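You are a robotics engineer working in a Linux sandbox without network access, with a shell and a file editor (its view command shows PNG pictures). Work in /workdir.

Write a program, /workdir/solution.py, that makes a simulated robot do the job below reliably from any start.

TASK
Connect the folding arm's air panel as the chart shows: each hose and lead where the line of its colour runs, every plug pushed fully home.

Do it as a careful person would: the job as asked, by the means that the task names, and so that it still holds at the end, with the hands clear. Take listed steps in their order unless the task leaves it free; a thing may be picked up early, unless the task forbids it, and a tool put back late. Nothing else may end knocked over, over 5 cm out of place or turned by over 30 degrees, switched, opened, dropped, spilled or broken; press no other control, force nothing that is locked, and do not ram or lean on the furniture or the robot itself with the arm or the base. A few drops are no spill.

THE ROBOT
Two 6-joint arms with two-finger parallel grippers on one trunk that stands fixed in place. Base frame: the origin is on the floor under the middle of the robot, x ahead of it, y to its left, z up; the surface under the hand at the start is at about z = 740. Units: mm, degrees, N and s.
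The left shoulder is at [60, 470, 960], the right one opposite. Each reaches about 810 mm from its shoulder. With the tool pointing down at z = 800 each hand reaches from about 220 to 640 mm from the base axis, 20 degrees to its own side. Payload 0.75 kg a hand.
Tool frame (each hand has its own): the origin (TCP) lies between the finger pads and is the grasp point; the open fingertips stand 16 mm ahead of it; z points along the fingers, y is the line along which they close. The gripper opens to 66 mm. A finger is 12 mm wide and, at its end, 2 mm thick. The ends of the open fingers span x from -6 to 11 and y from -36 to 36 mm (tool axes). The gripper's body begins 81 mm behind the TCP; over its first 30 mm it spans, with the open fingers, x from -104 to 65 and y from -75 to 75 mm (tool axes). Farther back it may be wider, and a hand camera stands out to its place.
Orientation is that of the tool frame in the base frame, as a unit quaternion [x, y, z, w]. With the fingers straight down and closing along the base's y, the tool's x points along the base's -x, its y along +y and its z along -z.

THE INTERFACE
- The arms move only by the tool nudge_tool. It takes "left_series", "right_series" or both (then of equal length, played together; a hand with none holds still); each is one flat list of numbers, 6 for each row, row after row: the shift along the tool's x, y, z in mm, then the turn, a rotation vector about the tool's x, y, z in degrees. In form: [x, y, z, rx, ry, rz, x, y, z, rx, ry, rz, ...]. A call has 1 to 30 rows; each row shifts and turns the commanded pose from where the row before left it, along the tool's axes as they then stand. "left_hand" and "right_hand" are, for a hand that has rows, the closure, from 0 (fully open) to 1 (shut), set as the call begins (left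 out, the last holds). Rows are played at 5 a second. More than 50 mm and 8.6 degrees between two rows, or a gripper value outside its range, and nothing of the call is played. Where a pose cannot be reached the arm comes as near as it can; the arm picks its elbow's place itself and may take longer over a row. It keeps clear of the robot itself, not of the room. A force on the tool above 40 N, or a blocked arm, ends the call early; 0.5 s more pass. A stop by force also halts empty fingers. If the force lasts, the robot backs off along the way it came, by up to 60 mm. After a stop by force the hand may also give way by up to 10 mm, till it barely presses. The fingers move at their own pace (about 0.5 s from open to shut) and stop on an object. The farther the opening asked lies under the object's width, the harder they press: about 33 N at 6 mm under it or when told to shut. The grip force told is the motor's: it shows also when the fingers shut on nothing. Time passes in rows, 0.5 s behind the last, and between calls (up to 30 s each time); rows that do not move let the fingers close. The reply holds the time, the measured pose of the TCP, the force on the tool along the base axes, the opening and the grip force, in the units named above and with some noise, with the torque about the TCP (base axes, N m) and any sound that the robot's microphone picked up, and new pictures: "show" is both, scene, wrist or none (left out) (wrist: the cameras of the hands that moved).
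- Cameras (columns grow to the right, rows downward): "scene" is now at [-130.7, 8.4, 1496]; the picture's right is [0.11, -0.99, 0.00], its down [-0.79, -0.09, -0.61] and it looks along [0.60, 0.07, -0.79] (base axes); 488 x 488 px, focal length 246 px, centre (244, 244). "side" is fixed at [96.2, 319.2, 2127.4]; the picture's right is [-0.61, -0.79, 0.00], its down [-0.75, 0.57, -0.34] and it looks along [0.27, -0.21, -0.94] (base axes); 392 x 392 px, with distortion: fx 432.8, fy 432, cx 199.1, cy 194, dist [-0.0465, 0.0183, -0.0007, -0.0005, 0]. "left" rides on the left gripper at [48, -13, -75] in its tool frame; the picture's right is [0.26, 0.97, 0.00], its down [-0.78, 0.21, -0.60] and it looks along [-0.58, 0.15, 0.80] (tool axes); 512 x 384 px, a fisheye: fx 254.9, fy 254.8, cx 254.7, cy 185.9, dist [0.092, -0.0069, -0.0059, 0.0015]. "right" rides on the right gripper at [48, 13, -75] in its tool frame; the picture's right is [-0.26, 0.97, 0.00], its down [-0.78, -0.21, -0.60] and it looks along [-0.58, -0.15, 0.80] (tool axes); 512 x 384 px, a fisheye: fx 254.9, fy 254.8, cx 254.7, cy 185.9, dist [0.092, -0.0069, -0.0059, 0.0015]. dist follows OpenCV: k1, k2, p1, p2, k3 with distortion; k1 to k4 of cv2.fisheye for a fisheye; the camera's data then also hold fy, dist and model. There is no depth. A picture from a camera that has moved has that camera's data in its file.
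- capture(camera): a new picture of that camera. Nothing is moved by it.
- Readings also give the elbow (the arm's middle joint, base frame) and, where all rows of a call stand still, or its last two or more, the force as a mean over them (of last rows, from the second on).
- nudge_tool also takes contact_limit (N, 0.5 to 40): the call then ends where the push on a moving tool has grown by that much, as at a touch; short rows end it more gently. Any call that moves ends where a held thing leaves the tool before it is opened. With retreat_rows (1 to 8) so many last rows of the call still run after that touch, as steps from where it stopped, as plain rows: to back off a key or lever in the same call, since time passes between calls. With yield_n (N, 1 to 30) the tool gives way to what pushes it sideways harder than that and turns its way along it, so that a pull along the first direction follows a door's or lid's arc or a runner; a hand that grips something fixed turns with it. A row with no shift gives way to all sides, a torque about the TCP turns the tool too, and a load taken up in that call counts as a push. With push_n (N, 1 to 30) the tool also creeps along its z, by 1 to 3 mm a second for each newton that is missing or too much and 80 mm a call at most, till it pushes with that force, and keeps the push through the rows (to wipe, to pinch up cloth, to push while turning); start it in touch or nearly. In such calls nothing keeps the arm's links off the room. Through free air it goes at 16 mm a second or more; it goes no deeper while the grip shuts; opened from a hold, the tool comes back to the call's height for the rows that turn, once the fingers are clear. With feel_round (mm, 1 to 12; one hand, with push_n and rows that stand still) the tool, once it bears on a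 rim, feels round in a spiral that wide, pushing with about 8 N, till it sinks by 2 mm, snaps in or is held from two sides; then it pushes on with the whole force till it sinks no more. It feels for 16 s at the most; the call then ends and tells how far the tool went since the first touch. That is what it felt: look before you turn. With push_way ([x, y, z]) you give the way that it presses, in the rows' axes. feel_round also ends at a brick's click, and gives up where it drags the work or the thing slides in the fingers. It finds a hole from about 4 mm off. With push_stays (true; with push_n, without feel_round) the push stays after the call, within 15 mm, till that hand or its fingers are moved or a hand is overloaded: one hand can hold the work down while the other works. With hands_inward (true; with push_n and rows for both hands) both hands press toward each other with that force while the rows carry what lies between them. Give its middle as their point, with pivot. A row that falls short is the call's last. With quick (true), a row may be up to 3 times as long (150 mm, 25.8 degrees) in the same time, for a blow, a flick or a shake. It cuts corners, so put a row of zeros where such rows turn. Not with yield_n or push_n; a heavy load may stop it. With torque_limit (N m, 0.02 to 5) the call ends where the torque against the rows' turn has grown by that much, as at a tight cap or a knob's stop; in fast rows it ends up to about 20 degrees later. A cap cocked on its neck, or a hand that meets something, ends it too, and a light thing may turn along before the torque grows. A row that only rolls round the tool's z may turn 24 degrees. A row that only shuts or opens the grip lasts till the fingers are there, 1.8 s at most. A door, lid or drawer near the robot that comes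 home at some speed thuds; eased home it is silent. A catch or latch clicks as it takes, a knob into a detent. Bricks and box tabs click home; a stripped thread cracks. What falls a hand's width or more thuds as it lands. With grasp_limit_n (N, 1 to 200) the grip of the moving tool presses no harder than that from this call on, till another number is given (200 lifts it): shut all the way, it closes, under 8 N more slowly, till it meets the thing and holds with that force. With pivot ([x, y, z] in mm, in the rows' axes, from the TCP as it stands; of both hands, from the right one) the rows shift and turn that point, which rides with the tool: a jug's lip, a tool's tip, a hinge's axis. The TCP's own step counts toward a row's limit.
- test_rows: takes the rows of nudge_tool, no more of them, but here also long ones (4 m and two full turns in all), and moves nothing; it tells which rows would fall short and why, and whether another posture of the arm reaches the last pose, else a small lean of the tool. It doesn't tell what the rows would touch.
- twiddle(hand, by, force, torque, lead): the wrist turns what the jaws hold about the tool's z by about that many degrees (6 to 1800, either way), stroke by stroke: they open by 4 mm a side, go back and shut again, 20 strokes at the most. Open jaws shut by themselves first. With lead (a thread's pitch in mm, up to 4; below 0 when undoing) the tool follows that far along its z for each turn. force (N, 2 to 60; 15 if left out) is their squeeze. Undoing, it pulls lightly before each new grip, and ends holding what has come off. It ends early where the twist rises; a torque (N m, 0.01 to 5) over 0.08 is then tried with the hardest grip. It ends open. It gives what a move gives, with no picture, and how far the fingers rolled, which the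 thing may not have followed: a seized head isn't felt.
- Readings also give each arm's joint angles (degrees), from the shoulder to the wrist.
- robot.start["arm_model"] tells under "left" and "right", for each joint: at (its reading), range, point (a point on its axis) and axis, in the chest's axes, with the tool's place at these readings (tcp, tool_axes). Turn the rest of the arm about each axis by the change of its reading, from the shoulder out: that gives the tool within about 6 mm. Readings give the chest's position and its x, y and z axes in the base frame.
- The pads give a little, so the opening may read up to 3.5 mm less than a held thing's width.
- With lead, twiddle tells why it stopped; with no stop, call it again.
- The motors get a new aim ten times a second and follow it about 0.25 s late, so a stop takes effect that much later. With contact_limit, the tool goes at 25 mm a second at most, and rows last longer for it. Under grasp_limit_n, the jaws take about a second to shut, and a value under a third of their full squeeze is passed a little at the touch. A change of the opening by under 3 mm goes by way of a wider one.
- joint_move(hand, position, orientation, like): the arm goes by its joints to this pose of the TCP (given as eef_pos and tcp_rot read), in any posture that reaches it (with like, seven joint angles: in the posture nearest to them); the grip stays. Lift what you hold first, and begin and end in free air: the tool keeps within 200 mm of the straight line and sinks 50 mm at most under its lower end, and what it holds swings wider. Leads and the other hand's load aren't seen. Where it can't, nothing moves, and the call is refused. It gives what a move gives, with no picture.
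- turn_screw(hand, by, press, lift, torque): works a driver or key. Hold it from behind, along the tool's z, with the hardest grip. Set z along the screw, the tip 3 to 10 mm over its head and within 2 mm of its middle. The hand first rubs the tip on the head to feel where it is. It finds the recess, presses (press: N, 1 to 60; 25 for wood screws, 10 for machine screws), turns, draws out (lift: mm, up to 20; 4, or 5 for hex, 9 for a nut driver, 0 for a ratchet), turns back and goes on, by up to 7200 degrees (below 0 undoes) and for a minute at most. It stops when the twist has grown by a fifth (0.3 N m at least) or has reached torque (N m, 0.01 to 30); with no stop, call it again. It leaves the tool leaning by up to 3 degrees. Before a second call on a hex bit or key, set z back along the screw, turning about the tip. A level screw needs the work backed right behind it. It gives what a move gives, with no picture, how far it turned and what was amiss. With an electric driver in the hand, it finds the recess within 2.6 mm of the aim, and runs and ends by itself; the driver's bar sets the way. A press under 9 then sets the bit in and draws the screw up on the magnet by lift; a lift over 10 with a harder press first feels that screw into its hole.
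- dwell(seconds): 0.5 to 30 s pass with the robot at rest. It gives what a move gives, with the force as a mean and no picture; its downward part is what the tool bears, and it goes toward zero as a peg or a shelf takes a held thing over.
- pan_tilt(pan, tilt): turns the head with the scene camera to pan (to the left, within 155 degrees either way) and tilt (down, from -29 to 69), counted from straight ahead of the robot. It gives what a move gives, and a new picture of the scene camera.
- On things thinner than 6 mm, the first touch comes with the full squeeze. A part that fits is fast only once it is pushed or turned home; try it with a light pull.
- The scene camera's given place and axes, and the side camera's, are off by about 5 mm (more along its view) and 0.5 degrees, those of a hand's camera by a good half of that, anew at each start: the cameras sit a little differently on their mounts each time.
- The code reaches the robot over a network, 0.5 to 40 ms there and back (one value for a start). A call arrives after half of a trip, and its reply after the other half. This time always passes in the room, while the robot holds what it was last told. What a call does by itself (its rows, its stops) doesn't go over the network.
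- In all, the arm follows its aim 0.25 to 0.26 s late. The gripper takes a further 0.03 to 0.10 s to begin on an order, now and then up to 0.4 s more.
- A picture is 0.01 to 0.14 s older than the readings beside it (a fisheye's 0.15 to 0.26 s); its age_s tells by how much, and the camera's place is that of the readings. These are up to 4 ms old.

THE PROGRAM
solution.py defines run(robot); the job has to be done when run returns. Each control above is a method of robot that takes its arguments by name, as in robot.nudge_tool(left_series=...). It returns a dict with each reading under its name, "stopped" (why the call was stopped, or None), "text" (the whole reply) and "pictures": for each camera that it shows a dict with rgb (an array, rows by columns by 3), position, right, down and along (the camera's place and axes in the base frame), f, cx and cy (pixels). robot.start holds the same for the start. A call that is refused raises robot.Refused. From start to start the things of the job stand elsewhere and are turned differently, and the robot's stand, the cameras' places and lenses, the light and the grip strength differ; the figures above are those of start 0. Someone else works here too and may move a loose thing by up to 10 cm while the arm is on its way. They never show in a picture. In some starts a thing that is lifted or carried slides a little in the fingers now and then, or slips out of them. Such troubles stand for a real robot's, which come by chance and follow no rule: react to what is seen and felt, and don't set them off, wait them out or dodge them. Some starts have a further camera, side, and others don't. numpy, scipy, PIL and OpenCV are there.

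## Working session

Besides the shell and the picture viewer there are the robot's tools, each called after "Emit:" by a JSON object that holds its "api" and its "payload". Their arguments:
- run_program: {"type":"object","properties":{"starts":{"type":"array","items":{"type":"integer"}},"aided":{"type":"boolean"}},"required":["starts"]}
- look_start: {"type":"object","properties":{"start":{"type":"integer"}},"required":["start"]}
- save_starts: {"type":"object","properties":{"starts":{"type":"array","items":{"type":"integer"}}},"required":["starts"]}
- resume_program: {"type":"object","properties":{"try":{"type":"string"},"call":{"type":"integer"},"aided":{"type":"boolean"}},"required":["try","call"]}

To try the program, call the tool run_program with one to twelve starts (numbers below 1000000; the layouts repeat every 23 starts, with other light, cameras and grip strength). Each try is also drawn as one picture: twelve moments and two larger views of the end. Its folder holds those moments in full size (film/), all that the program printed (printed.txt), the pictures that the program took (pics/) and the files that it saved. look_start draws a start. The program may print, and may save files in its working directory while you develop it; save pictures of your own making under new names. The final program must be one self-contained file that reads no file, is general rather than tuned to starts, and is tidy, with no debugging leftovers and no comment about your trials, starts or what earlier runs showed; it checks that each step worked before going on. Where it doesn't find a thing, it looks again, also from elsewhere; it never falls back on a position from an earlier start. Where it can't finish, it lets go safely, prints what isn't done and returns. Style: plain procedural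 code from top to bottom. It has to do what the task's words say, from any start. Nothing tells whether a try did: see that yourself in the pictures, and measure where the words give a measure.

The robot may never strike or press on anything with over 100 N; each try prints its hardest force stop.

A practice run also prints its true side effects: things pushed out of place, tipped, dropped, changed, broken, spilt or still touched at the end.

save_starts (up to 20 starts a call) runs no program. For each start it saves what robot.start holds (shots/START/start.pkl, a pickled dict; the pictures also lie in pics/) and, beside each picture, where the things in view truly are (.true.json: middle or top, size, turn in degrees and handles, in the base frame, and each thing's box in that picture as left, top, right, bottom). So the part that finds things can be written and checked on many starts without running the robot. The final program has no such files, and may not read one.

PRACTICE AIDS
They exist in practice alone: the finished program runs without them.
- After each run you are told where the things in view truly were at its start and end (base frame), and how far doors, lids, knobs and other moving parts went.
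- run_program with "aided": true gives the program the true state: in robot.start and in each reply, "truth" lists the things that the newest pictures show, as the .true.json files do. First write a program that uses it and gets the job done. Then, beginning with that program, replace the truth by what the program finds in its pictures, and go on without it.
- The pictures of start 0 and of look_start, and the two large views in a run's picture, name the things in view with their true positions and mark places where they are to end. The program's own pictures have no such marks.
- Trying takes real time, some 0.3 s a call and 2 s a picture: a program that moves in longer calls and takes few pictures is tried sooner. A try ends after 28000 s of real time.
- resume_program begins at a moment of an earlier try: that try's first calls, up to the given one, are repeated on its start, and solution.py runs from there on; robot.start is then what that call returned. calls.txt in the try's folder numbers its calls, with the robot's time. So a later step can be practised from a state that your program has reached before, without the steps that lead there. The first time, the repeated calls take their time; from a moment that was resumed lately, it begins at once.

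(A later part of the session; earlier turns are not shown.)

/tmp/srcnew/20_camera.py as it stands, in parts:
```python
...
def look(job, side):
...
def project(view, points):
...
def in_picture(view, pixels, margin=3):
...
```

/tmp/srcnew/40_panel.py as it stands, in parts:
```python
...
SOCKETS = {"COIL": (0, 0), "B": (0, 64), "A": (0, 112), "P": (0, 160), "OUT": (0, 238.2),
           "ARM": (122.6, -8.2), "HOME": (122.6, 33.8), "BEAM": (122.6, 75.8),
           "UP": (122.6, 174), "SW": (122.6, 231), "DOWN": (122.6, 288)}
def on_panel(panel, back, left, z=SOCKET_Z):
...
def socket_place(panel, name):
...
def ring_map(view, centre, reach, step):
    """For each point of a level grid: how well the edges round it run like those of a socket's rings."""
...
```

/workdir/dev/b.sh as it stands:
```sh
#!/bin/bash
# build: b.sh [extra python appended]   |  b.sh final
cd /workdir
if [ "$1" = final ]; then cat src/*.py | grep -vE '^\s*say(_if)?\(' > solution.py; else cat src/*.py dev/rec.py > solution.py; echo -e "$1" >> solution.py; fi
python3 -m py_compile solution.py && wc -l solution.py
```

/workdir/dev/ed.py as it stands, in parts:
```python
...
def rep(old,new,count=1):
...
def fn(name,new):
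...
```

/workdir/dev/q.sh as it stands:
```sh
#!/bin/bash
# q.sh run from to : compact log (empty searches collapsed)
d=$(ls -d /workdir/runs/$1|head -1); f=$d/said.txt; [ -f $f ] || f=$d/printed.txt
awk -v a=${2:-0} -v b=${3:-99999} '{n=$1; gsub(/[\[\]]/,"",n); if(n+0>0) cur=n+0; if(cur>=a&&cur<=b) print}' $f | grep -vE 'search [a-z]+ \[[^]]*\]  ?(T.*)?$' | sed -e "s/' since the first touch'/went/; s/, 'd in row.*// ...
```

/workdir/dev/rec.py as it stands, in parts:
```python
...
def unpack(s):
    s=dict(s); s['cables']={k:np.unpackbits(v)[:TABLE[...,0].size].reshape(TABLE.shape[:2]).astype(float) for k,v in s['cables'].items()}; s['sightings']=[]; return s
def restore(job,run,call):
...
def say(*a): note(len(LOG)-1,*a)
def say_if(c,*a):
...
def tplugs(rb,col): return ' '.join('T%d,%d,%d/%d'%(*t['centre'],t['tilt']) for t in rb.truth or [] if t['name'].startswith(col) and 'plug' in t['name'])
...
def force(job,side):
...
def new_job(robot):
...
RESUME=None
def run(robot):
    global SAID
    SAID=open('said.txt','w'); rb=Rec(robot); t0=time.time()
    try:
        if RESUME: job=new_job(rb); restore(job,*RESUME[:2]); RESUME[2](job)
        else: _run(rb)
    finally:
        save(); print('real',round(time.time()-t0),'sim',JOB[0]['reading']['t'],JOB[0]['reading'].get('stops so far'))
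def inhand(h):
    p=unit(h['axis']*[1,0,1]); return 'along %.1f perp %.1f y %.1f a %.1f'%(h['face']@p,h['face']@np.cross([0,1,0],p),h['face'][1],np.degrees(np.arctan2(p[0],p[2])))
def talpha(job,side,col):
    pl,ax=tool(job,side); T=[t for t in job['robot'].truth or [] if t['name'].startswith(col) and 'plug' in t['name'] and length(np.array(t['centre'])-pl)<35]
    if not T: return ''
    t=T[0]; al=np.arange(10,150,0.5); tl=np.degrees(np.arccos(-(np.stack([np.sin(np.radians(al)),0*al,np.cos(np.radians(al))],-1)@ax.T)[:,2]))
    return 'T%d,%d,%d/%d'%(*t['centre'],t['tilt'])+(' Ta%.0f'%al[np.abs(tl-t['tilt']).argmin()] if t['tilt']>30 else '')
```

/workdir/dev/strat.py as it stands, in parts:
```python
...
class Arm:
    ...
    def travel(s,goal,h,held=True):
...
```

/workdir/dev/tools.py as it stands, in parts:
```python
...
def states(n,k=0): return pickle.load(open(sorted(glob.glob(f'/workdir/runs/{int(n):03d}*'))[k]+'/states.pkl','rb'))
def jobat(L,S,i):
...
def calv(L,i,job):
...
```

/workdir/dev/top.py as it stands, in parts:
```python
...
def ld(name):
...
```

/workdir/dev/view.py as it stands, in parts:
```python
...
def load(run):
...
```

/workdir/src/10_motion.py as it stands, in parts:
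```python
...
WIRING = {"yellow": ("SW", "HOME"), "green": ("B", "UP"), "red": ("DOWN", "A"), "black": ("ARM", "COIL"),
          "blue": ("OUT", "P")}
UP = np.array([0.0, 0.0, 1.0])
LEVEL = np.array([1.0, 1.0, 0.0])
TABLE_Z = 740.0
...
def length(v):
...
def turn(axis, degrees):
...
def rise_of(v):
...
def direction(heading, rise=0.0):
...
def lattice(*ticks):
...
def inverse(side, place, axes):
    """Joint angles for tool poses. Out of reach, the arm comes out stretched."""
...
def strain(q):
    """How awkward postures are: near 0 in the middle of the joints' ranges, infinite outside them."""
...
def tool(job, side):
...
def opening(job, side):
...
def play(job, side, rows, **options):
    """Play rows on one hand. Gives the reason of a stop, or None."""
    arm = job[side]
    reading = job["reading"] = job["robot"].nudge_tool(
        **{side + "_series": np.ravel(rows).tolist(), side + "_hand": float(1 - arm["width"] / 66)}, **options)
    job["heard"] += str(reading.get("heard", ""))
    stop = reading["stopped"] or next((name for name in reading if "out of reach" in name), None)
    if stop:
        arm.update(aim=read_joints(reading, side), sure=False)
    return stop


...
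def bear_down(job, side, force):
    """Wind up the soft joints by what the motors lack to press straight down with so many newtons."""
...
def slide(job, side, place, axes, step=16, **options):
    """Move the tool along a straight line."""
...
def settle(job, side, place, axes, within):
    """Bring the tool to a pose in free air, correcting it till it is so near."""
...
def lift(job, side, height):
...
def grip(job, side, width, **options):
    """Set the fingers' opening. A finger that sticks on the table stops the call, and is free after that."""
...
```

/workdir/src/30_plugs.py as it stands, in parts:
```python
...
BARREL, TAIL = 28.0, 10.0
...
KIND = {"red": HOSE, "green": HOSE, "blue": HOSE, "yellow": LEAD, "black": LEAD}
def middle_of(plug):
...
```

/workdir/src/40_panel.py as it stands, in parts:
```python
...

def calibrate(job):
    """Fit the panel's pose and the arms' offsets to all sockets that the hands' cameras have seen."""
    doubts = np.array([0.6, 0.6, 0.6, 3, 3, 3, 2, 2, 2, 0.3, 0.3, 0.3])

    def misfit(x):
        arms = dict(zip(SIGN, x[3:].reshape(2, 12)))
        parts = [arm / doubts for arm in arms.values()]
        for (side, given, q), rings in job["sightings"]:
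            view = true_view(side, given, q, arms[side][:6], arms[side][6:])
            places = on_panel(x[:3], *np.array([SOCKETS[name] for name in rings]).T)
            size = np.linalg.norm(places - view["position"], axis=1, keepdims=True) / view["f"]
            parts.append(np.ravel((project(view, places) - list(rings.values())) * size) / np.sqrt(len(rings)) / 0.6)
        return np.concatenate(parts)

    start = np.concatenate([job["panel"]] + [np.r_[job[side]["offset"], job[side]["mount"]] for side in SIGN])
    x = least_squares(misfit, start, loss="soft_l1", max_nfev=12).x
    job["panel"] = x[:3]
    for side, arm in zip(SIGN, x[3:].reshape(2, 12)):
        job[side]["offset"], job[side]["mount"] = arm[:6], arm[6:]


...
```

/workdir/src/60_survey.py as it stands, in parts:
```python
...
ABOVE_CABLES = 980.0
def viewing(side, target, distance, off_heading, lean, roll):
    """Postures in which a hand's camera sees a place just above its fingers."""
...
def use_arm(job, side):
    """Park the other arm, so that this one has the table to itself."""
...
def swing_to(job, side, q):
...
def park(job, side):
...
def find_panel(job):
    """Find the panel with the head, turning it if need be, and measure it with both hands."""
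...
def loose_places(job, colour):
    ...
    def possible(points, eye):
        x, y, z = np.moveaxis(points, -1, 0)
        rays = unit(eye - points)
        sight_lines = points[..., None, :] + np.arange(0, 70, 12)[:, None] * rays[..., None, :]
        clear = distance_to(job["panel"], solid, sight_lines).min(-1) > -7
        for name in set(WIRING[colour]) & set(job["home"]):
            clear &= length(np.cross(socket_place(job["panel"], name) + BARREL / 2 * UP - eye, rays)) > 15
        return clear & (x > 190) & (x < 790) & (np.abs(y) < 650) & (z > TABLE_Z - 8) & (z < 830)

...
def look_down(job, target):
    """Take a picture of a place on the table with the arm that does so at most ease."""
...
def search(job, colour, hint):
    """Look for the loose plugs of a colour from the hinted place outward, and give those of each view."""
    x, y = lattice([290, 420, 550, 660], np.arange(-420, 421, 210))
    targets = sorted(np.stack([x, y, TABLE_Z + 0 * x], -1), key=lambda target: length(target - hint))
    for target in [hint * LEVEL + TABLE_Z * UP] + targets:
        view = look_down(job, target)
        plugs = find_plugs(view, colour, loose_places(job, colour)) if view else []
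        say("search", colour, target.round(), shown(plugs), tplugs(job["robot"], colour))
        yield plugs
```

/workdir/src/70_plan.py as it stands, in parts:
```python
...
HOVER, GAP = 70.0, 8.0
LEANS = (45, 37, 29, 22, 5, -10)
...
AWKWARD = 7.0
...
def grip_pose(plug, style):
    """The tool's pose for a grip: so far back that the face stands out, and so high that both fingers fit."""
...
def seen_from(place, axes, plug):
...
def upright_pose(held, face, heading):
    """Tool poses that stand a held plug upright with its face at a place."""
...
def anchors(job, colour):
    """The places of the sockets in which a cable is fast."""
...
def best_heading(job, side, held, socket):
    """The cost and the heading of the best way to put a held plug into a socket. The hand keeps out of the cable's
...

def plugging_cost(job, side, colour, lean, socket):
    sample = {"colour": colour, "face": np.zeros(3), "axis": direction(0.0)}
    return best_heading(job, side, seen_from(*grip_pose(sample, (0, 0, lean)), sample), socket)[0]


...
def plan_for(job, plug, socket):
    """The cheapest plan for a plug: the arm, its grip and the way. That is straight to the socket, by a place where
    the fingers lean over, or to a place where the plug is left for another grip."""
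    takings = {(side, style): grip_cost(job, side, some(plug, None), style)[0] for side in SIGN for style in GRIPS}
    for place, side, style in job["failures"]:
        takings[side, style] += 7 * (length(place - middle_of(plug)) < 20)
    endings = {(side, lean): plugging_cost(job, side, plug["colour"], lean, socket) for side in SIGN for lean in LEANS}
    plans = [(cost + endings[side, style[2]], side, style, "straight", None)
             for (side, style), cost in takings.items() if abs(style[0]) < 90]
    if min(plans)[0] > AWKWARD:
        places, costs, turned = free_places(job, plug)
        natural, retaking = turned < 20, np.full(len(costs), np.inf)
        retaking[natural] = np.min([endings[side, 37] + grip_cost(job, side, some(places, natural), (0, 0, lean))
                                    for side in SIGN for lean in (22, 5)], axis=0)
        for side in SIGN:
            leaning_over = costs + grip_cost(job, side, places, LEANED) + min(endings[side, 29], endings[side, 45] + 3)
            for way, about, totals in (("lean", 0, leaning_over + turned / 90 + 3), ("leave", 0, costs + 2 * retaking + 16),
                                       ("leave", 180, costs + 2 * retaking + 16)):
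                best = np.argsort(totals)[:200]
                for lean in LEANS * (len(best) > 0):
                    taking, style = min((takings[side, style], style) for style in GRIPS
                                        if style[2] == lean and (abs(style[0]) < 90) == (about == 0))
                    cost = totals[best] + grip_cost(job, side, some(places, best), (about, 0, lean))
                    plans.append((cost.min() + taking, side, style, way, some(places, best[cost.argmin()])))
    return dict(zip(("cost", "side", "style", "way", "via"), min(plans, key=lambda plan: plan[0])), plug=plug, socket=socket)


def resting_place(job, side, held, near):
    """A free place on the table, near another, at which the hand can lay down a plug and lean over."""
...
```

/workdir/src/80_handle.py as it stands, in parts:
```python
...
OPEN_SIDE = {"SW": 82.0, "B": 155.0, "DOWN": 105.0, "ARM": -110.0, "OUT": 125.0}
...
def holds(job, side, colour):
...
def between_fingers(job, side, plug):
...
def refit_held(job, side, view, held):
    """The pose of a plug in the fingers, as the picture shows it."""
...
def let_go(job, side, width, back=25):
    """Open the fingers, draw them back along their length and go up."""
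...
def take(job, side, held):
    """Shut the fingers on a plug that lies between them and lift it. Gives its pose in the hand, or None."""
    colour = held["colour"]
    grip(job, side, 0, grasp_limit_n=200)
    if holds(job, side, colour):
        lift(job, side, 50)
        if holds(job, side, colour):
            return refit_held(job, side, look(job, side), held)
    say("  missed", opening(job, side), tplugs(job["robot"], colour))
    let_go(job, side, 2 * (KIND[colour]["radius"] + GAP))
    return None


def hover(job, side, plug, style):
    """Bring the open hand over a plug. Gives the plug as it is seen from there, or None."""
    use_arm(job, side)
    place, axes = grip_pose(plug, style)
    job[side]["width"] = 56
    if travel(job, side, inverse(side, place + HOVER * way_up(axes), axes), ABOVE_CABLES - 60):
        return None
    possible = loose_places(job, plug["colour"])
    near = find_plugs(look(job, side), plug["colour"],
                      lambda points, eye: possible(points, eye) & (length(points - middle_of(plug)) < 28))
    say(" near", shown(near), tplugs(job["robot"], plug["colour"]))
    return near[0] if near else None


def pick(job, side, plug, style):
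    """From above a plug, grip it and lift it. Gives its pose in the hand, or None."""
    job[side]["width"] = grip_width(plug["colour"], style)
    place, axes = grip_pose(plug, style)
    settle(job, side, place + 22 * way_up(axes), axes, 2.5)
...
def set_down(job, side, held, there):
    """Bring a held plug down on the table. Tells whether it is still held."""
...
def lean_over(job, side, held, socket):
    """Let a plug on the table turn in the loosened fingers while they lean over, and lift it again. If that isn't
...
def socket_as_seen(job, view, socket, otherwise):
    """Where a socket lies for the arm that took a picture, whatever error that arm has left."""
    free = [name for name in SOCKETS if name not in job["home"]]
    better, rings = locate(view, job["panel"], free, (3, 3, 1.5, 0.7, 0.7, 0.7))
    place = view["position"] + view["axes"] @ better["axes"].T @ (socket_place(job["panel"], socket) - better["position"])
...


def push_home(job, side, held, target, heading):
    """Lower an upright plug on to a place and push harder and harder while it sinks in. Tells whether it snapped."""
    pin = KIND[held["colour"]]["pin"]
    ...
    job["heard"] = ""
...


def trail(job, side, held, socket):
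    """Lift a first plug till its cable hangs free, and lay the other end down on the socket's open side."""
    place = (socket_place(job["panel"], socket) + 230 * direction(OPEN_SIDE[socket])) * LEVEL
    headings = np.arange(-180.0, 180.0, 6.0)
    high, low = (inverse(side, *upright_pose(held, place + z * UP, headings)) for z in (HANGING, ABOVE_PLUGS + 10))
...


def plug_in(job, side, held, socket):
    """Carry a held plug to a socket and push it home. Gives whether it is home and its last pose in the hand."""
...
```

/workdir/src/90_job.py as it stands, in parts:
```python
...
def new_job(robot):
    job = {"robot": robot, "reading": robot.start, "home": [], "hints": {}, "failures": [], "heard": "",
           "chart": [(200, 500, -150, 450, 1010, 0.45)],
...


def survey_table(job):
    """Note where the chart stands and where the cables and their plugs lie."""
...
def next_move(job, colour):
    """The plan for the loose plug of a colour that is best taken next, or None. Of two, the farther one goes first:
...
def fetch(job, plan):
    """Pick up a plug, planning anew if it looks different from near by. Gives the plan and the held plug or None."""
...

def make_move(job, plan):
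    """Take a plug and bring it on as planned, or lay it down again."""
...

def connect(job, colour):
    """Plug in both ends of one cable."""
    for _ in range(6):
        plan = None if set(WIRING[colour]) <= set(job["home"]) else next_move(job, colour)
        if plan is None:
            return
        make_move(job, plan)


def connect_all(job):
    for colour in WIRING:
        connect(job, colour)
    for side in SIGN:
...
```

```bash
cd /workdir/dev; cat > e.py <<'E'
from ed import *
fn('plugging_cost','''
def usual_hold(colour, lean):
    """The pose in the hand of a plug that was gripped at a lean."""
    sample = {"colour": colour, "face": np.zeros(3), "axis": direction(0.0)}
    return seen_from(*grip_pose(sample, (0, 0, lean)), sample)
''')
rep('''plugging_cost(job, side, plug["colour"], lean, socket) for side in SIGN for lean in LEANS}''',
'''best_heading(job, side, usual_hold(plug["colour"], lean), socket)[0]
               for side in SIGN for lean in LEANS}''')
fn('push_home','''
def press(job, side, rim):
    """Push harder and harder, unless the tool stays up at a rim's height. Tells whether a plug snapped home."""
    for push in (9, 13, 16, 19, 22, 25, 28, 31, 33):
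        stop = bear_down(job, side, push)
        say("   push", push, "%.1f" % (tool(job, side)[0][2] - rim), force(job, side), job["heard"][-12:])
        if stop or "snap" in job["heard"] or (push > 14 and tool(job, side)[0][2] > rim):
            break
    bear_down(job, side, 0)
    return "snap" in job["heard"]


def push_home(job, side, held, target, heading):
    """Lower an upright plug on to a place and press it in. Tells whether it snapped."""
    pin = KIND[held["colour"]]["pin"]
    place, axes = upright_pose(held, target + pin * UP, heading)
    job["heard"] = ""
    for height in (10, 6, 3):
        slide(job, side, place + height * UP, axes, learn=True)
    say("  dab", (tool(job, side)[0] - place) @ turn("z", heading))
    return not slide(job, side, place - 2 * UP, axes, step=3) and press(job, side, place[2] - 0.35 * pin)
''')
rep('''def trail(job, side, held, socket):
    """Lift a first plug till its cable hangs free, and lay the other end down on the socket's open side."""
    place = (socket_place(job["panel"], socket) + 230 * direction(OPEN_SIDE[socket])) * LEVEL
''','''def open_place(job, socket, distance):
    """A place on the free side of a socket; it changes a little with each plug that was trailed there."""
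    heading = OPEN_SIDE.get(socket, 180.0) + (0, 20, -20)[job["trailed"].count(socket) % 3]
    return (socket_place(job["panel"], socket) + distance * direction(heading)) * LEVEL


def trail(job, side, held, socket):
    """Lift a first plug till its cable hangs free, and lay the other end down on the socket's open side."""
    place = open_place(job, socket, 230)
    job["hints"][held["colour"]] = open_place(job, socket, 170)
    job["trailed"].append(socket)
''')
rep('''    lift(job, side, 50)
    return False, held
''','''    lift(job, side, 50)
    return False, held


def grip_standing(job, colour, socket):
    """Grip the plug that stands in a socket. Gives the arm and the plug's pose in its hand, or None and None."""
    held, standing = usual_hold(colour, 45), socket_place(job["panel"], socket) + 3 * UP
    cost, heading, side = min(best_heading(job, side, held, socket) + (side,) for side in SIGN)
    say(" STANDING", colour, socket, side, heading, "%.1f" % cost, tplugs(job["robot"], colour))
    if not np.isfinite(cost):
        return None, None
    use_arm(job, side)
    place, axes = upright_pose(held, standing, heading)
    job[side]["width"] = 2 * (KIND[colour]["radius"] + GAP)
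    if travel(job, side, inverse(side, place - 90 * axes[:, 2] + 20 * UP, axes), ABOVE_CABLES):
        return None, None
    if not shows_free(job, look(job, side), socket):
        slide(job, side, place - 25 * axes[:, 2], axes, learn=True)
        settle(job, side, place, axes, 2)
        grip(job, side, 0, grasp_limit_n=200)
        say("  gripped", opening(job, side), force(job, side))
        if holds(job, side, colour):
            return side, between_fingers(job, side, {"colour": colour, "face": standing - 3 * UP, "axis": -UP})
    let_go(job, side, 2 * (KIND[colour]["radius"] + GAP), 90)
    return None, None
''')
rep('''def calibrate(job):''','''def shows_free(job, view, socket):
    """Whether a view shows the bare rings of a socket."""
    place = socket_place(job["panel"], socket)
    say("  ring", socket, "%.2f" % ring_map(view, place, 16, 0.55)[22:-22, 22:-22].max())
    return in_picture(view, project(view, place), 15) and ring_map(view, place, 16, 0.55)[22:-22, 22:-22].max() > 0.5


def calibrate(job):''')
rep('''"hints": {}, "failures": [], "heard": "",''','''"hints": {}, "failures": [], "trailed": [], "heard": "",''')
fn('make_move','''
def press_in(job, colour, socket):
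    """Press home a plug that was left standing in a socket. Tells whether there is one."""
    side, held = grip_standing(job, colour, socket)
    if held:
        job["heard"] = ""
        press(job, side, np.inf)
        let_go(job, side, 2 * KIND[colour]["radius"] + 12, 120)
    return bool(held)


def lay_down(job, side, held, there):
    job["hints"][held["colour"]] = middle_of(there)
    set_down(job, side, held, there)
    let_go(job, side, 40)


def deliver(job, side, held, socket, near):
    """Plug in a held plug, or else lay it down on the table near a place. Tells whether it is home."""
    home, held = plug_in(job, side, held, socket)
    if not home and holds(job, side, held["colour"]):
        lay_down(job, side, held, resting_place(job, side, held, near))
    elif home or press_in(job, held["colour"], socket):
        job["home"].append(socket)
    return socket in job["home"]


def make_move(job, plan):
    """Take a plug and bring it on as planned."""
    plan, held = fetch(job, plan)
    side, plug, socket, via = plan["side"], plan["plug"], plan["socket"], plan["via"]
    job["hints"][plug["colour"]] = middle_of(plug)
    if held and plan["way"] == "leave":
        held = lay_down(job, side, held, via)
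    elif held and (via or best_heading(job, side, held, socket)[0] > plan["cost"] + AWKWARD):
        via = via or resting_place(job, side, held, plug)
        job["hints"][plug["colour"]] = middle_of(via)
        held = set_down(job, side, held, via) and lean_over(job, side, held, socket)
    if not (held and deliver(job, side, held, socket, plug)):
        job["failures"].append((middle_of(plug), side, plan["style"]))


def redo(job, colour):
    """Pull out a cable's one plug and trail the cable anew, to bring its other end to where it can be taken."""
    socket = next(name for name in WIRING[colour] if name in job["home"])
    job["home"].remove(socket)
    side, held = grip_standing(job, colour, socket)
    if held:
        say("REDO", colour, socket, lift(job, side, 40), job["heard"][-20:], opening(job, side))
        deliver(job, side, held, socket, {"colour": colour, "face": open_place(job, socket, 170), "axis": direction(0.0)})
''')
fn('connect','''
def connect(job, colour):
    """Plug in both ends of one cable. Where the second can't be had, or fails time and again, the first is redone."""
    for _ in range(3):
        for _ in range(5):
            plan = len(anchors(job, colour)) < 2 and next_move(job, colour)
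            if not plan:
                break
            make_move(job, plan)
        if len(anchors(job, colour)) == 1:
            redo(job, colour)
''')
rep('''    for target in [hint * LEVEL + TABLE_Z * UP] + targets:
''','''    targets = [target for target in targets if all(length(target - anchor) < 300 for anchor in anchors(job, colour))]
    for target in [hint * LEVEL + TABLE_Z * UP] + targets:
''')
rep('''        for name in set(WIRING[colour]) & set(job["home"]):
            clear &= length(np.cross(socket_place(job["panel"], name) + BARREL / 2 * UP - eye, rays)) > 15
''','''        for anchor in anchors(job, colour):
            clear &= (length(np.cross(anchor + BARREL / 2 * UP - eye, rays)) > 15) & (length(points - anchor) < 400)
''')
E
python3 e.py; cat ../v/fit3.txt; cat > t38.py <<'E'
from top import *
res={}
for n in (1,4,5,8,12,17):
    L,S=ld(f'018_start{n}')
    for i,(nm,kw,o) in enumerate(L):
        if i not in S or i<46 or nm!='capture': continue
        job=jobat(L,S,i); v=calv(L,i,job)
        for s in SOCKETS:
            p=socket_place(job['panel'],s); d=v['position']-p
            if not in_picture(v,project(v,p),15) or length(d)>300 or not 25<rise_of(d): continue
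            res.setdefault((s,s in job['home']),[]).append(ring_map(v, p, 16, 0.55)[22:-22, 22:-22].max())
for k,r in sorted(res.items()): print(k,len(r),np.percentile(r,[5,25,50,75,95,100]))
E
time python3 t38.py
```

```text
('A', False) 32 [0.01 0.6  0.88 0.9  0.92 0.93]
('A', True) 11 [0.31 0.32 0.33 0.35 0.43 0.43]
('ARM', False) 28 [0.08 0.78 0.83 0.87 0.9  0.9 ]
('ARM', True) 15 [0.01 0.03 0.08 0.2  0.42 0.49]
('B', False) 24 [0.53 0.75 0.89 0.92 0.92 0.93]
('B', True) 19 [0.09 0.37 0.38 0.4  0.48 0.51]
('BEAM', False) 20 [0.03 0.69 0.83 0.88 0.9  0.9 ]
('COIL', False) 72 [0.23 0.66 0.79 0.81 0.84 0.91]
('DOWN', False) 57 [0.19 0.67 0.86 0.89 0.92 0.93]
('DOWN', True) 6 [0.08 0.18 0.34 0.38 0.41 0.41]
('HOME', False) 15 [0.74 0.77 0.82 0.88 0.9  0.91]
('HOME', True) 13 [0.01 0.06 0.28 0.33 0.39 0.39]
('OUT', False) 36 [0.04 0.65 0.85 0.88 0.92 0.92]
('OUT', True) 8 [0.03 0.32 0.41 0.41 0.43 0.44]
('P', False) 43 [0.03 0.86 0.88 0.9  0.91 0.93]
('SW', False) 14 [0.19 0.76 0.81 0.82 0.91 0.92]
('SW', True) 27 [0.25 0.33 0.42 0.45 0.48 0.51]
('UP', False) 19 [0.11 0.86 0.89 0.91 0.92 0.92]
('UP', True) 6 [0.28 0.32 0.33 0.34 0.34 0.34]
real	0m6.354s
user	0m4.210s
sys	0m0.186s
```

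```bash
cd /workdir/dev; cat > e.py <<'E'
from ed import *
fn('shows_free','''
def shows_bare(job, view, socket):
    """Whether a view shows the rings of a socket with no plug in them."""
    place = socket_place(job["panel"], socket)
    say_if(ring_map(view, place, 16, 0.55)[22:-22, 22:-22].max() > 0.5, "  ring", socket, "%.2f" % ring_map(view, place, 16, 0.55)[22:-22, 22:-22].max())
    return in_picture(view, project(view, place), 15) and ring_map(view, place, 16, 0.55)[22:-22, 22:-22].max() > 0.65
''')
fn('grip_standing','''
def grip_standing(job, colour, socket):
    """Grip the plug that may stand in a socket, and note whether there is one. Gives the arm and the plug's pose in
    its hand, which is None if it wasn't gripped."""
    held, face = usual_hold(colour, 45), socket_place(job["panel"], socket)
    without = dict(job, home=job["home"] - {socket})
    cost, heading, side = min(best_heading(without, side, held, socket) + (side,) for side in SIGN)
    say(" STANDING", colour, socket, side, heading, "%.1f" % cost, tplugs(job["robot"], colour))
    place, axes = upright_pose(held, face + 3 * UP, heading)
    use_arm(job, side)
    job[side]["width"] = width = 2 * (KIND[colour]["radius"] + GAP)
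    if not np.isfinite(cost) or travel(job, side, inverse(side, place - 90 * axes[:, 2] + 20 * UP, axes), ABOVE_CABLES):
        return side, None
    if not shows_bare(job, look(job, side), socket):
        slide(job, side, place - 25 * axes[:, 2], axes, learn=True)
        settle(job, side, place, axes, 2)
        grip(job, side, 0, grasp_limit_n=200)
        say("  gripped", opening(job, side), force(job, side))
        if holds(job, side, colour):
            job["home"].add(socket)
            return side, between_fingers(job, side, {"colour": colour, "face": face, "axis": -UP})
    job["home"].discard(socket)
    let_go(job, side, width, 90)
    return side, None
''')
fn('press_in','''
def press_in(job, colour, socket):
    """Press home a plug that may have been left standing in a socket."""
    side, held = grip_standing(job, colour, socket)
    if held:
        job["heard"] = ""
        press(job, side, np.inf)
        let_go(job, side, 2 * KIND[colour]["radius"] + 12, 120)
''')
fn('deliver','''
def deliver(job, side, held, socket, near):
    """Plug in a held plug, or else lay it down on the table near a place."""
    home, held = plug_in(job, side, held, socket)
    if home:
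        job["home"].add(socket)
    elif holds(job, side, held["colour"]):
        lay_down(job, side, held, resting_place(job, side, held, near))
    else:
        press_in(job, held["colour"], socket)
''')
rep('''    if not (held and deliver(job, side, held, socket, plug)):
        job["failures"]''','''    if held:
        deliver(job, side, held, socket, plug)
    if socket not in job["home"]:
        job["failures"]''')
fn('redo','''
def redo(job, colour):
    """Pull out a cable's one plug and trail the cable anew, to bring its other end to where it can be taken."""
    socket, = job["home"] & set(WIRING[colour])
    side, held = grip_standing(job, colour, socket)
    popped = job["popped"]
    if held and lift(job, side, 40):
        let_go(job, side, 2 * KIND[colour]["radius"] + 12, 120)
    elif held:
        say("REDO", colour, socket, job["heard"][-20:], opening(job, side))
        job.update(home=job["home"] - {socket}, popped=popped)
        deliver(job, side, held, socket, {"colour": colour, "face": open_place(job, socket, 170), "axis": direction(0.0)})
''')
fn('connect','''
def connect(job, colour):
    """Plug in both ends of one cable. Where the second can't be had, or fails time and again, the first is redone."""
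    for again in range(3):
        if again and len(anchors(job, colour)) == 1:
            redo(job, colour)
        for _ in range(5):
            plan = len(anchors(job, colour)) < 2 and next_move(job, colour)
            if not plan:
                break
            make_move(job, plan)


def check_panel(job):
    """Look at the sockets from both sides. If a plug was heard to pop out and none is missing, press them all in."""
    views = [look_down(job, on_panel(job["panel"], 60, left)) for left in (40, 240)]
    bare = {name for name in job["home"] for view in views if view and shows_bare(job, view, name)}
    say("CHECK", bare, job["popped"])
    for colour, sockets in WIRING.items():
        for socket in job["home"] & set(sockets) if job["popped"] and not bare else ():
            press_in(job, colour, socket)
    job.update(home=job["home"] - bare, popped=False)
''')
fn('connect_all','''
def missing(job):
    return [f"the {colour} plug in {name}" for colour in WIRING for name in WIRING[colour] if name not in job["home"]]
''')
fn('run','''
def run(robot):
    job = new_job(robot)
    if not find_panel(job):
        print("Not done: the panel wasn't found, so nothing is connected.")
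        return
    survey_table(job)
    for _ in range(2):
        for colour in WIRING:
            connect(job, colour)
        check_panel(job)
        if not missing(job):
            break
    for side in SIGN:
        park(job, side)
    print("Not done: " + ", ".join(missing(job)) + "." if missing(job) else "All ten plugs are home.")
''')
rep('''"home": [], "hints": {}, "failures": [], "trailed": [], "heard": "",
           "chart"''','''"home": set(), "hints": {}, "failures": [], "trailed": [],
           "heard": "", "popped": False, "chart"''')
rep('''    job["heard"] += str(reading.get("heard", ""))
''','''    job["heard"] += str(reading.get("heard", ""))
    job["popped"] |= "pop" in str(reading.get("heard", ""))
''')
rep('''        better, rings''','''        better, rings''',0) if 0 else None
E
python3 e.py; sed -i "s/s\['sightings'\]=\[\]; return s/s['sightings']=[]; s['home']=set(s['home']); s.setdefault('trailed',[]); s.setdefault('popped',False); return s/" rec.py; grep -n "home" ../src/*.py | cut -c1-170; grep -n "PLAN.*ARM" ../runs/018_start8/said.txt; ./q.sh 018_start8 0 999 | grep -A14 "PLAN.*ARM" | tail -5;  grep -A22 "plug in ARM" ../runs/018_start8/said.txt | tail -14 | cut -c1-120
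```

```text
../src/10_motion.py:1:"""Connect the folding arm's air panel: both plugs of five hoses and leads, each pushed home in its socket.
../src/50_room.py:23:    """The boxes of the panel's blocks, the chart and the plugs that are home."""
../src/50_room.py:25:                                    for back, left in (SOCKETS[name] for name in job["home"])]
../src/70_plan.py:81:    return [socket_place(job["panel"], name) for name in WIRING[colour] if name in job["home"]]
../src/80_handle.py:132:    free = [name for name in SOCKETS if name not in job["home"]]
../src/80_handle.py:140:    """Push harder and harder, unless the tool stays up at a rim's height. Tells whether a plug snapped home."""
../src/80_handle.py:150:def push_home(job, side, held, target, heading):
../src/80_handle.py:182:    """Carry a held plug to a socket and push it home. Gives whether it is home and its last pose in the hand."""
../src/80_handle.py:198:        if off and push_home(job, side, held, target + turn("z", heading)[:, :2] @ off, heading):
../src/80_handle.py:212:    without = dict(job, home=job["home"] - {socket})
../src/80_handle.py:226:            job["home"].add(socket)
../src/80_handle.py:228:    job["home"].discard(socket)
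../src/90_job.py:6:    job = {"robot": robot, "reading": robot.start, "home": set(), "hints": {}, "failures": [], "trailed": [],
../src/90_job.py:31:    free = [name for name in WIRING[colour] if name not in job["home"]]
../src/90_job.py:62:    """Press home a plug that may have been left standing in a socket."""
../src/90_job.py:78:    home, held = plug_in(job, side, held, socket)
../src/90_job.py:79:    if home:
../src/90_job.py:80:        job["home"].add(socket)
../src/90_job.py:100:    if socket not in job["home"]:
../src/90_job.py:106:    socket, = job["home"] & set(WIRING[colour])
../src/90_job.py:113:        job.update(home=job["home"] - {socket}, popped=popped)
../src/90_job.py:132:    bare = {name for name in job["home"] for view in views if view and shows_bare(job, view, name)}
../src/90_job.py:135:        for socket in job["home"] & set(sockets) if job["popped"] and not bare else ():
../src/90_job.py:137:    job.update(home=job["home"] - bare, popped=False)
../src/90_job.py:141:    return [f"the {colour} plug in {name}" for colour in WIRING for name in WIRING[colour] if name not in job["home"]]
../src/90_job.py:158:    print("Not done: " + ", ".join(missing(job)) + "." if missing(job) else "All ten plugs are home.")
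114:230 PLAN bla611.7,-219.8,746.0 h105 r-1 s0.92 ARM 4.9 right (-20, 0, 37) straight None t 348.4
247 socket [-0.4 0.4 -0.8] 2 True
250 dab [-1.3 -0.5 2.9]
252 push 9 [-0.7 0.4 -3.5] F[0. 2. 9.] 
253 push 13 [-0.6 0.1 -4.9] F[ 0. -1. 13.] 
 [254] None {'heard': 'snap'}
   [254] None {'heard': 'snap'}
254    push 16 [-1.  -0.2 -8.8] F[6. 6. 9.] snap
260 search black [ 526. -252.  740.]  T415,-113,750/90 T580,-96,798/1
262 search black [ 550. -210.  740.]  T415,-113,750/90 T580,-96,798/1
264 search black [ 420. -210.  740.]  T415,-113,750/90 T580,-96,798/1
266 search black [ 660. -210.  740.]  T415,-113,750/90 T580,-96,798/1
268 search black [ 550. -420.  740.]  T415,-113,750/90 T580,-96,798/1
270 search black [ 420. -420.  740.]  T415,-113,750/90 T580,-96,798/1
272 search black [ 660. -420.  740.]  T415,-113,750/90 T580,-96,798/1
274 search black [ 290. -210.  740.]  T415,-113,750/90 T580,-96,798/1
278 search black [550.   0. 740.]  T415,-113,750/90 T580,-96,798/1
280 search black [420.   0. 740.]  T415,-113,750/90 T580,-96,798/1
282 search black [660.   0. 740.]  T415,-113,750/90 T580,-96,798/1
286 search black [ 290. -420.  740.]  T415,-113,750/90 T580,-96,798/1
```

```bash
cd /workdir; sed -n '256,262p' runs/018_start8/calls.txt | cut -c1-120; tail -2 runs/018_start8/calls.txt | cut -c1-100; python3 -c "
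import pickle; S=pickle.load(open('runs/018_start8/states.pkl','rb')); print(max(S),[(i,S[i]['home'][-1]) for i in range(254,261)])"; dev/b.sh "RESUME=('018_start8',258,lambda job:(connect(job,'black'),check_panel(job),print(missing(job))))"
```

```text
256 385.4 s nudge_tool
257 388.3 s nudge_tool
258 389.7 s nudge_tool
259 393.2 s nudge_tool
260 393.3 s capture
261 395.3 s nudge_tool
262 395.4 s capture
367 556.5 s nudge_tool
368 557.2 s joint_move
368 [(254, 'A'), (255, 'A'), (256, 'A'), (257, 'A'), (258, 'ARM'), (259, 'ARM'), (260, 'ARM')]
1521 solution.py
```

Emit:
{"api": "resume_program", "payload": {"try": "018_start8", "call": 258, "aided": true}}

```text
start 8: the program ran to its end; ended at 703 s after 224 calls; force stops 1, the hardest at 40 N; side effects: none; picture: runs/019_start8/film.png
truly, at the start (base frame, mm): blue hose middle [289.0, 337.0, 743.0]; blue hose plug middle [321.0, 229.0, 747.0], turned -157.0 degrees; blue hose plug middle [363.0, 252.0, 747.0], turned -157.0 degrees; red hose middle [492.0, 395.0, 743.0]; red hose plug middle [443.0, 294.0, 747.0], turned -6.0 degrees; red hose plug middle [489.0, 282.0, 747.0], turned -5.0 degrees; green hose middle [405.0, -305.0, 743.0]; green hose plug middle [321.0, -230.0, 747.0], turned 40.0 degrees; green hose plug middle [360.0, -202.0, 747.0], turned 45.0 degrees; black lead middle [615.0, -334.0, 743.0]; black lead plug middle [564.0, -236.0, 746.0], turned 23.0 degrees; black lead plug middle [610.0, -223.0, 746.0], turned 31.0 degrees; yellow lead middle [589.0, 474.0, 743.0]; yellow lead plug middle [559.0, 367.0, 746.0], turned 134.0 degrees; yellow lead plug middle [607.0, 365.0, 746.0], turned 104.0 degrees
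truly, at the end (base frame, mm): blue hose middle [289.0, 337.0, 743.0]; blue hose plug middle [321.0, 229.0, 747.0], turned -157.0 degrees; blue hose plug middle [363.0, 252.0, 747.0], turned -157.0 degrees; red hose middle [552.0, 91.0, 828.0]; red hose plug middle [458.0, 24.0, 796.0], turned 103.0 degrees; red hose plug middle [580.0, 200.0, 796.0], turned -172.0 degrees; green hose middle [553.0, 32.0, 819.0]; green hose plug middle [580.0, 86.0, 796.0], turned -138.0 degrees; green hose plug middle [458.0, -24.0, 796.0], turned 10.0 degrees; black lead middle [545.0, -134.0, 808.0]; black lead plug middle [458.0, -88.0, 798.0], turned 27.0 degrees; black lead plug middle [580.0, -96.0, 798.0], turned 23.0 degrees; yellow lead middle [556.0, 36.0, 820.0]; yellow lead plug middle [579.0, -54.0, 799.0], turned 60.0 degrees; yellow lead plug middle [580.0, 143.0, 798.0], turned -175.0 degrees
['the blue plug in OUT', 'the blue plug in P']
real 258 sim 702.5 2, the hardest at 40 N
```

```bash
cd /workdir; dev/q.sh 019_start8 0 999 150 | grep -vE "socket|dab" | head -70; cat v/fit3.txt
```

```text
16 STANDING black ARM right 4.0 1.5 T415,-113,750/90 T580,-96,798/1
23 gripped 11.4 F[-8. -7. 2.]
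24 REDO black ARM snap 11.7
24 plug in ARM right cost 1.5 4.0
24 trail [ 505.8 -308.7 0. ] -18.0 0.08135400011424082 0.29304310555446467
 [25] the force on the tool passed its limit at 40 N (the readings are from {' in row 2 (right hand)': 'the force on the tool passed its limit at 40 N
 [27] the arm was blocked; the commanded pose is now the measured one {' in row 4 (right hand)': 'the arm was blocked; the commanded pose is now the m
 [29] None {'heard': 'pop'}
33 held along 30.2 perp -0.5 y 0.8 a 21.5 s0.42 o11.4 T579,-94,847/24
35 held along 30.3 perp -0.9 y 0.7 a 21.3 s0.64 o11.4 T579,-95,821/2
40 push 9 0.1 F[-11. -8. 7.] 
 [41] None {'heard': 'snap'}
41 push 13 -4.8 F[11. 9. 15.] snap
47 search black [ 526. -252. 740.] bla386.7,-99.6,746.2 h153 r-2 s0.52 T387,-97,747/89 T579,-96,799/4
47 PLAN bla386.7,-99.6,746.2 h153 r-2 s0.52 COIL 9.9 right (38, 0, 22) straight None t 463.9
49 near T387,-97,747/89 T579,-96,799/4
51 search black [ 389. -101. 740.] bla387.9,-96.8,746.4 h153 r-1 s0.75 T387,-97,747/89 T579,-96,799/4
51 PLAN bla387.9,-96.8,746.4 h153 r-1 s0.75 COIL 10.2 right (20, -12, 22) straight None t 470.5
53 near bla386.8,-94.6,745.0 h153 r-1 s0.77 T387,-97,747/89 T579,-96,799/4
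55 over bla386.6,-93.6,746.4 h153 r-0 s0.65
58 down [-0.7 -0.3 2.2] F[2. 1. 6.]
61 held along 23.5 perp -11.8 y 1.0 a 69.0 s0.75 o11.7 T384,-99,794/87 Ta68
61 plug in COIL right cost 3.8 0.0
63 held along 24.9 perp -12.7 y 0.7 a 69.0 s0.74 o11.7 T459,-89,848/1
65 held along 24.6 perp -12.9 y 0.7 a 69.2 s0.76 o11.7 T459,-88,824/1
70 push 9 1.0 F[-1. -1. 8.] 
71 push 13 -0.9 F[ 2. 2. 10.] 
72 push 16 -1.9 F[ 3. 4. 14.] 
 [73] None {'heard': 'snap'}
73 push 19 -5.7 F[ 6. 6. 14.] snap
83 ring A 0.57
83 ring ARM 0.50
83 ring B 0.51
83 CHECK set() True
83 STANDING yellow HOME left -180.0 inf T579,-54,799/3 T579,142,800/4
83 STANDING yellow SW left 4.0 1.1 T579,-54,799/3 T579,142,800/4
90 gripped 11.4 F[ 6. -5. -1.]
91 push 9 -inf F[ 2. -0. -1.] 
92 push 13 -inf F[ 6. -3. 9.] 
93 push 16 -inf F[ 6. -2. 15.] 
94 push 19 -inf F[-2. 2. 16.] 
95 push 22 -inf F[-0. -0. 22.] 
96 push 25 -inf F[ 1. 1. 25.] 
97 push 28 -inf F[ 0. -4. 27.] 
98 push 31 -inf F[ 1. 1. 32.] 
99 push 33 -inf F[ 0. 0. 32.] 
103 STANDING green UP left -4.0 1.9 T580,86,796/1 T458,-24,797/0
109 settle [-4.5 -6.5 1. ]
110 gripped 15.3 F[-9. -1. 2.]
111 push 9 -inf F[-1. -1. 10.] 
112 push 13 -inf F[ 0. -0. 13.] 
113 push 16 -inf F[-3. 4. 15.] 
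114 push 19 -inf F[-2. 4. 19.] 
115 push 22 -inf F[ 1. -5. 21.] 
116 push 25 -inf F[-1. 1. 24.] 
117 push 28 -inf F[ 4. -4. 26.] 
118 push 31 -inf F[ 2. -1. 27.] 
119 push 33 -inf F[ 2. -3. 29.] 
123 STANDING green B right 4.0 1.0 T580,86,796/1 T458,-24,797/0
131 settle [-0.8 -0.2 -3.1]
132 gripped 13.8 F[ 4. 8. -1.]
133 push 9 -inf F[ 2. 4. -0.] 
134 push 13 -inf F[5. 1. 8.] 
135 push 16 -inf F[ 1. 3. 15.] 
136 push 19 -inf F[ 1. -0. 18.] 
137 push 22 -inf F[ 2. -1. 23.] 
138 push 25 -inf F[ 1. 5. 24.] 
139 push 28 -inf F[ 0. 2. 25.] 
140 push 31 -inf F[-2. -8. 31.] 
141 push 33 -inf F[ 3. 7. 36.] 
hose 116
3.08 {'EI': 0.000167, 'GJ': 0.0703, 'm': 0.0117, 'mu': 0.142, 'share': 1.0}
3.11 {'EI': 0.000175, 'GJ': 0.156, 'm': 0.0115, 'mu': 0.206, 'share': 1.0}
3.26 {'EI': 0.000194, 'GJ': 0.124, 'm': 0.0142, 'mu': 0.252, 'share': 1.0}
3.31 {'EI': 0.000154, 'GJ': 0.0813, 'm': 0.0103, 'mu': 0.0913, 'share': 0.934}
3.32 {'EI': 0.000151, 'GJ': 0.0676, 'm': 0.0104, 'mu': 0.0991, 'share': 0.91}
3.33 {'EI': 0.000156, 'GJ': 0.134, 'm': 0.0154, 'mu': 0.205, 'share': 1.0}
17s0gre [ -5. -15.] 7.0 [-12.  -5.   3.]
17s3gre [-33. -10.] 9.0 [ -7. -24.  -6.]
17s3blu [-18.   4.] 2.0 [-11.   7.  -4.]
17s5red [-51. -23.] 5.0 [-5. 65. -3.]
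17s9blu [-28. -29.] 4.0 [-27.  -4.  -7.]
18s1gre [79. -2.] 17.0 [21. 23. 25.]
18s1red [-40. -65.] 6.0 [  2. -25.   4.]
18s1blu [50. 11.] 6.0 [ 34. -30.   3.]
18s8gre [ 76. -99.] 8.0 [ 9. 17.  8.]
18s8red [-87. -64.] 2.0 [-13. -14.   2.]
18s12red [-59. -15.] 0.0 [-17.   8.  -2.]
18s12blu [-41. -71.] -0.0 [ 2. -2.  1.]
lead 109
3.72 {'EI': 0.000247, 'GJ': 0.378, 'm': 0.00289, 'mu': 0.849, 'share': 0.95}
3.83 {'EI': 0.000239, 'GJ': 0.641, 'm': 0.0053, 'mu': 0.653, 'share': 1.0}
3.92 {'EI': 0.000206, 'GJ': 0.484, 'm': 0.00497, 'mu': 0.59, 'share': 1.0}
3.95 {'EI': 0.000207, 'GJ': 0.423, 'm': 0.00326, 'mu': 0.599, 'share': 1.0}
3.95 {'EI': 0.000271, 'GJ': 0.634, 'm': 0.00466, 'mu': 0.76, 'share': 1.0}
3.96 {'EI': 0.00021, 'GJ': 0.462, 'm': 0.00476, 'mu': 0.542, 'share': 0.988}
17s0bla [26. 11.] -7.0 [-34.  19. -15.]
17s3yel [ 7. 17.] 2.0 [ 2.  8. -8.]
17s9yel [ 39. 134.] 4.0 [-5. 31. -6.]
17s9bla [-9. -0.] 9.0 [-1. -1.  7.]
17s16yel [-38.  49.] -2.0 [-40.  59.  -2.]
17s21bla [ -5. -31.] 7.0 [  4. -36.   3.]
18s4yel [-2. -5.] 30.0 [-13.   4.  35.]
18s4bla [ 143. -147.] 7.0 [ 68. -12.  12.]
18s8yel [-74.   7.] 10.0 [-9. 19. 12.]
18s8bla [ 114. -199.] 10.0 [-51. -16.  14.]
18s17yel [-203.  175.] 20.0 [-31.   5.  33.]
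18s17bla [ 158. -147.] 8.0 [-35.   2.  14.]
```

```bash
cd /workdir; dev/q.sh 018_start8 228 246 150; python3 - <<'E'
import sys; sys.path.insert(0,'/workdir/dev')
from top import *
L,S=ld('019_start8')
for i in range(22,32):
    o=L[i][2]
    if 'right_eef_pos' in o: print(i,L[i][0],np.array(o['right_eef_pos']),o['right_contact_force'],o['right_opening'],o.get('heard'))
E
cat dev/exlib.py | head -40
```

```text
230 search black [ 605. -223. 740.] bla611.7,-219.8,746.0 h105 r-1 s0.92 bla565.9,-232.7,746.1 h105 r-2 s0.89 T564,-236,746/90 T610,-223,746/90
230 PLAN bla611.7,-219.8,746.0 h105 r-1 s0.92 ARM 4.9 right (-20, 0, 37) straight None t 348.4
232 near bla613.7,-217.2,744.9 h106 r-3 s0.68 T564,-236,746/90 T610,-223,746/90
235 over bla614.0,-217.3,745.7 h106 r-0 s0.65
237 down [-0.6 -0.2 0.4] F[-14. -4. 9.]
240 held along 26.1 perp -8.4 y 1.5 a 52.4 s0.76 o11.7 T611,-223,788/89 Ta52
240 plug in ARM right cost 1.6 0.0
240 trail [ 505.8 -308.7 0. ] -18.0 0.10462696742543337 0.26492482941763607
245 held along 26.0 perp -9.5 y 0.4 a 52.3 s0.72 o11.7 T581,-97,850/1
245 socket [ 0. -0. 0.] 0 False
22 nudge_tool [579.8 -98.8 811.6] [-6.9, -6.3, 1.9] 28.9 None
23 nudge_tool [580.7 -98.5 812. ] [-8.1, -6.7, 2.4] 11.4 None
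24 nudge_tool [576.5 -99.6 812.7] [19.6, 16.2, -18.3] 11.7 None
25 nudge_tool [573.3 -99.5 813.8] [-4.7, -6.1, -0.7] 11.7 None
26 nudge_tool [575.8 -98.5 814.9] [-12.4, -10.0, -1.1] 11.7 None
27 nudge_tool [571.9 -99.1 817.3] [2.4, 3.7, -2.7] 11.7 None
28 joint_move [572.  -99.1 817.4] [2.1, 0.0, -1.3] 11.7 None
29 nudge_tool [ 499.  -312.1 1025.3] [7.1, 4.7, -0.2] 11.7 pop
30 dwell [ 498.7 -312.5 1025.1] [6.0, 4.6, -0.6] 11.7 None
31 nudge_tool [ 502.  -312.4  911.4] [0.9, 1.2, 1.5] 11.4 None
import numpy as np, pickle, time
from scipy.spatial.transform import Rotation as Rot
np.set_printoptions(precision=1, suppress=True, linewidth=160)
LOG=[]
class Rec:
    def __init__(s, robot):
        s.r=robot; s.start=robot.start; s.Refused=robot.Refused; s.last=robot.start
        LOG.append(('start',{},robot.start))
    def __getattr__(s,name):
        def f(**kw):
            out=getattr(s.r,name)(**kw)
            LOG.append((name,kw,out))
            if 'left_eef_pos' in out: s.last=out
            return out
        return f
def save(): pickle.dump(LOG,open('log.pkl','wb'))
def pose(r,side): return np.array(r[side+'_eef_pos'],float), Rot.from_quat(r[side+'_tcp_rot']).as_matrix()
def joints(r,side): return np.array(r[side+'_joint angles'],float)[[0,1,3,4,5,6]]
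def toolR(yaw,tilt,flip=False):
    R=Rot.from_euler('ZY',[yaw,180-tilt],degrees=True).as_matrix()
    return R@np.diag([-1,-1,1]) if flip else R
SG={'left':-1,'right':1}
T0=np.array([[0,0,1],[0,1,0],[-1,0,0]],float)
LIM=np.array([[-175,175],[-104,70],[2,178],[-175,175],[-105,126],[-175,175]],float)
def rx(a): a=np.radians(a); c,s=np.cos(a),np.sin(a); return np.array([[1,0,0],[0,c,-s],[0,s,c]])
def ry(a): a=np.radians(a); c,s=np.cos(a),np.sin(a); return np.array([[c,0,s],[0,1,0],[-s,0,c]])
def rz(a): a=np.radians(a); c,s=np.cos(a),np.sin(a); return np.array([[c,-s,0],[s,c,0],[0,0,1]])
def fk(side,q):
    s=SG[side]; S=np.array([60,-470*s,960.])
    A=rz(s*q[0])@ry(q[1]); e=S+A@[59.55,0,300]
    B=A@ry(q[2]-90); w=e+B@[300,0,0]
    R=B@rx(s*q[3])@ry(q[4])@rx(s*q[5])@T0
    return w+199.7*R[:,2],R
def ik(side,p,R):
    s=SG[side]; w=p-199.7*R[:,2]-[60,-470*s,960.]
    psi=np.degrees(np.arctan2(w[1],w[0])); r=np.hypot(w[0],w[1]); d=np.linalg.norm(w); L=np.hypot(59.55,300)
    if d>L+299: return None
    el=np.degrees(np.arctan2(w[2],r))
    up=el+np.degrees(np.arccos((L*L+d*d-9e4)/(2*L*d))); fo=el-np.degrees(np.arccos((9e4+d*d-L*L)/(600*d)))
    q1=np.degrees(np.arctan2(300,59.55))-up; q2=90-fo-q1
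```

```bash
cd /workdir/dev; cat > x2.py <<'E'
def watch(job,tagn,col='black'):
    look(job,'left'); T=job['robot'].truth
    say('W',tagn,tool(job,'right')[0].round(),tplugs(job['robot'],col),[(t['centre'],t.get('top_z')) for t in T if t['name'].startswith(col) and 'plug' not in t['name']])
def exp(job):
    side='right'; col='black'; socket='ARM'
    held=refit_held(job,side,look(job,side),usual_hold(col,37))
    tgt=np.array([520.,-220,840]); off,lean=lattice([-20,-10,0,10,20],[35,45,55]); Q=viewing('left',tgt,470,off,lean,0); c=strain(Q)+(lean-50)**2/100+off**2/400
    swing_to(job,'left',Q[c.argmin()]); watch(job,'picked')
    target=socket_place(job['panel'],socket)
    for b,d,hd in ((-110,230,-18),(-90,260,0),(-90,260,40),(-90,260,-50)):
        place=(target+d*direction(float(b)))*LEVEL
        travel(job,side,inverse(side,*upright_pose(held,place+1000*UP,float(hd))),1000); job['reading']=job['robot'].dwell(seconds=1.5); watch(job,('hang',b,d,hd))
        slide(job,side,*upright_pose(held,place+880*UP,float(hd)),step=22); watch(job,'low')
        travel(job,side,inverse(side,*upright_pose(held,target+30*UP,0.)),870); watch(job,'there')
    home,held=plug_in2(job,side,held,socket)
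    for f in (-8,-13,-17,-21,-25,-28,-31,-34):
        stop=bear_down(job,side,f); say('pull',f,tool(job,side)[0],force(job,side),job['popped'])
        if stop or job['popped']: break
def plug_in2(job,side,held,socket):
    global trail,let_go
    trail=let_go=lambda *a:None
    return plug_in(job,side,held,socket)
RESUME=('018_start8',240,exp)
E
./b.sh "$(cat x2.py)"
```

```text
1543 solution.py
```

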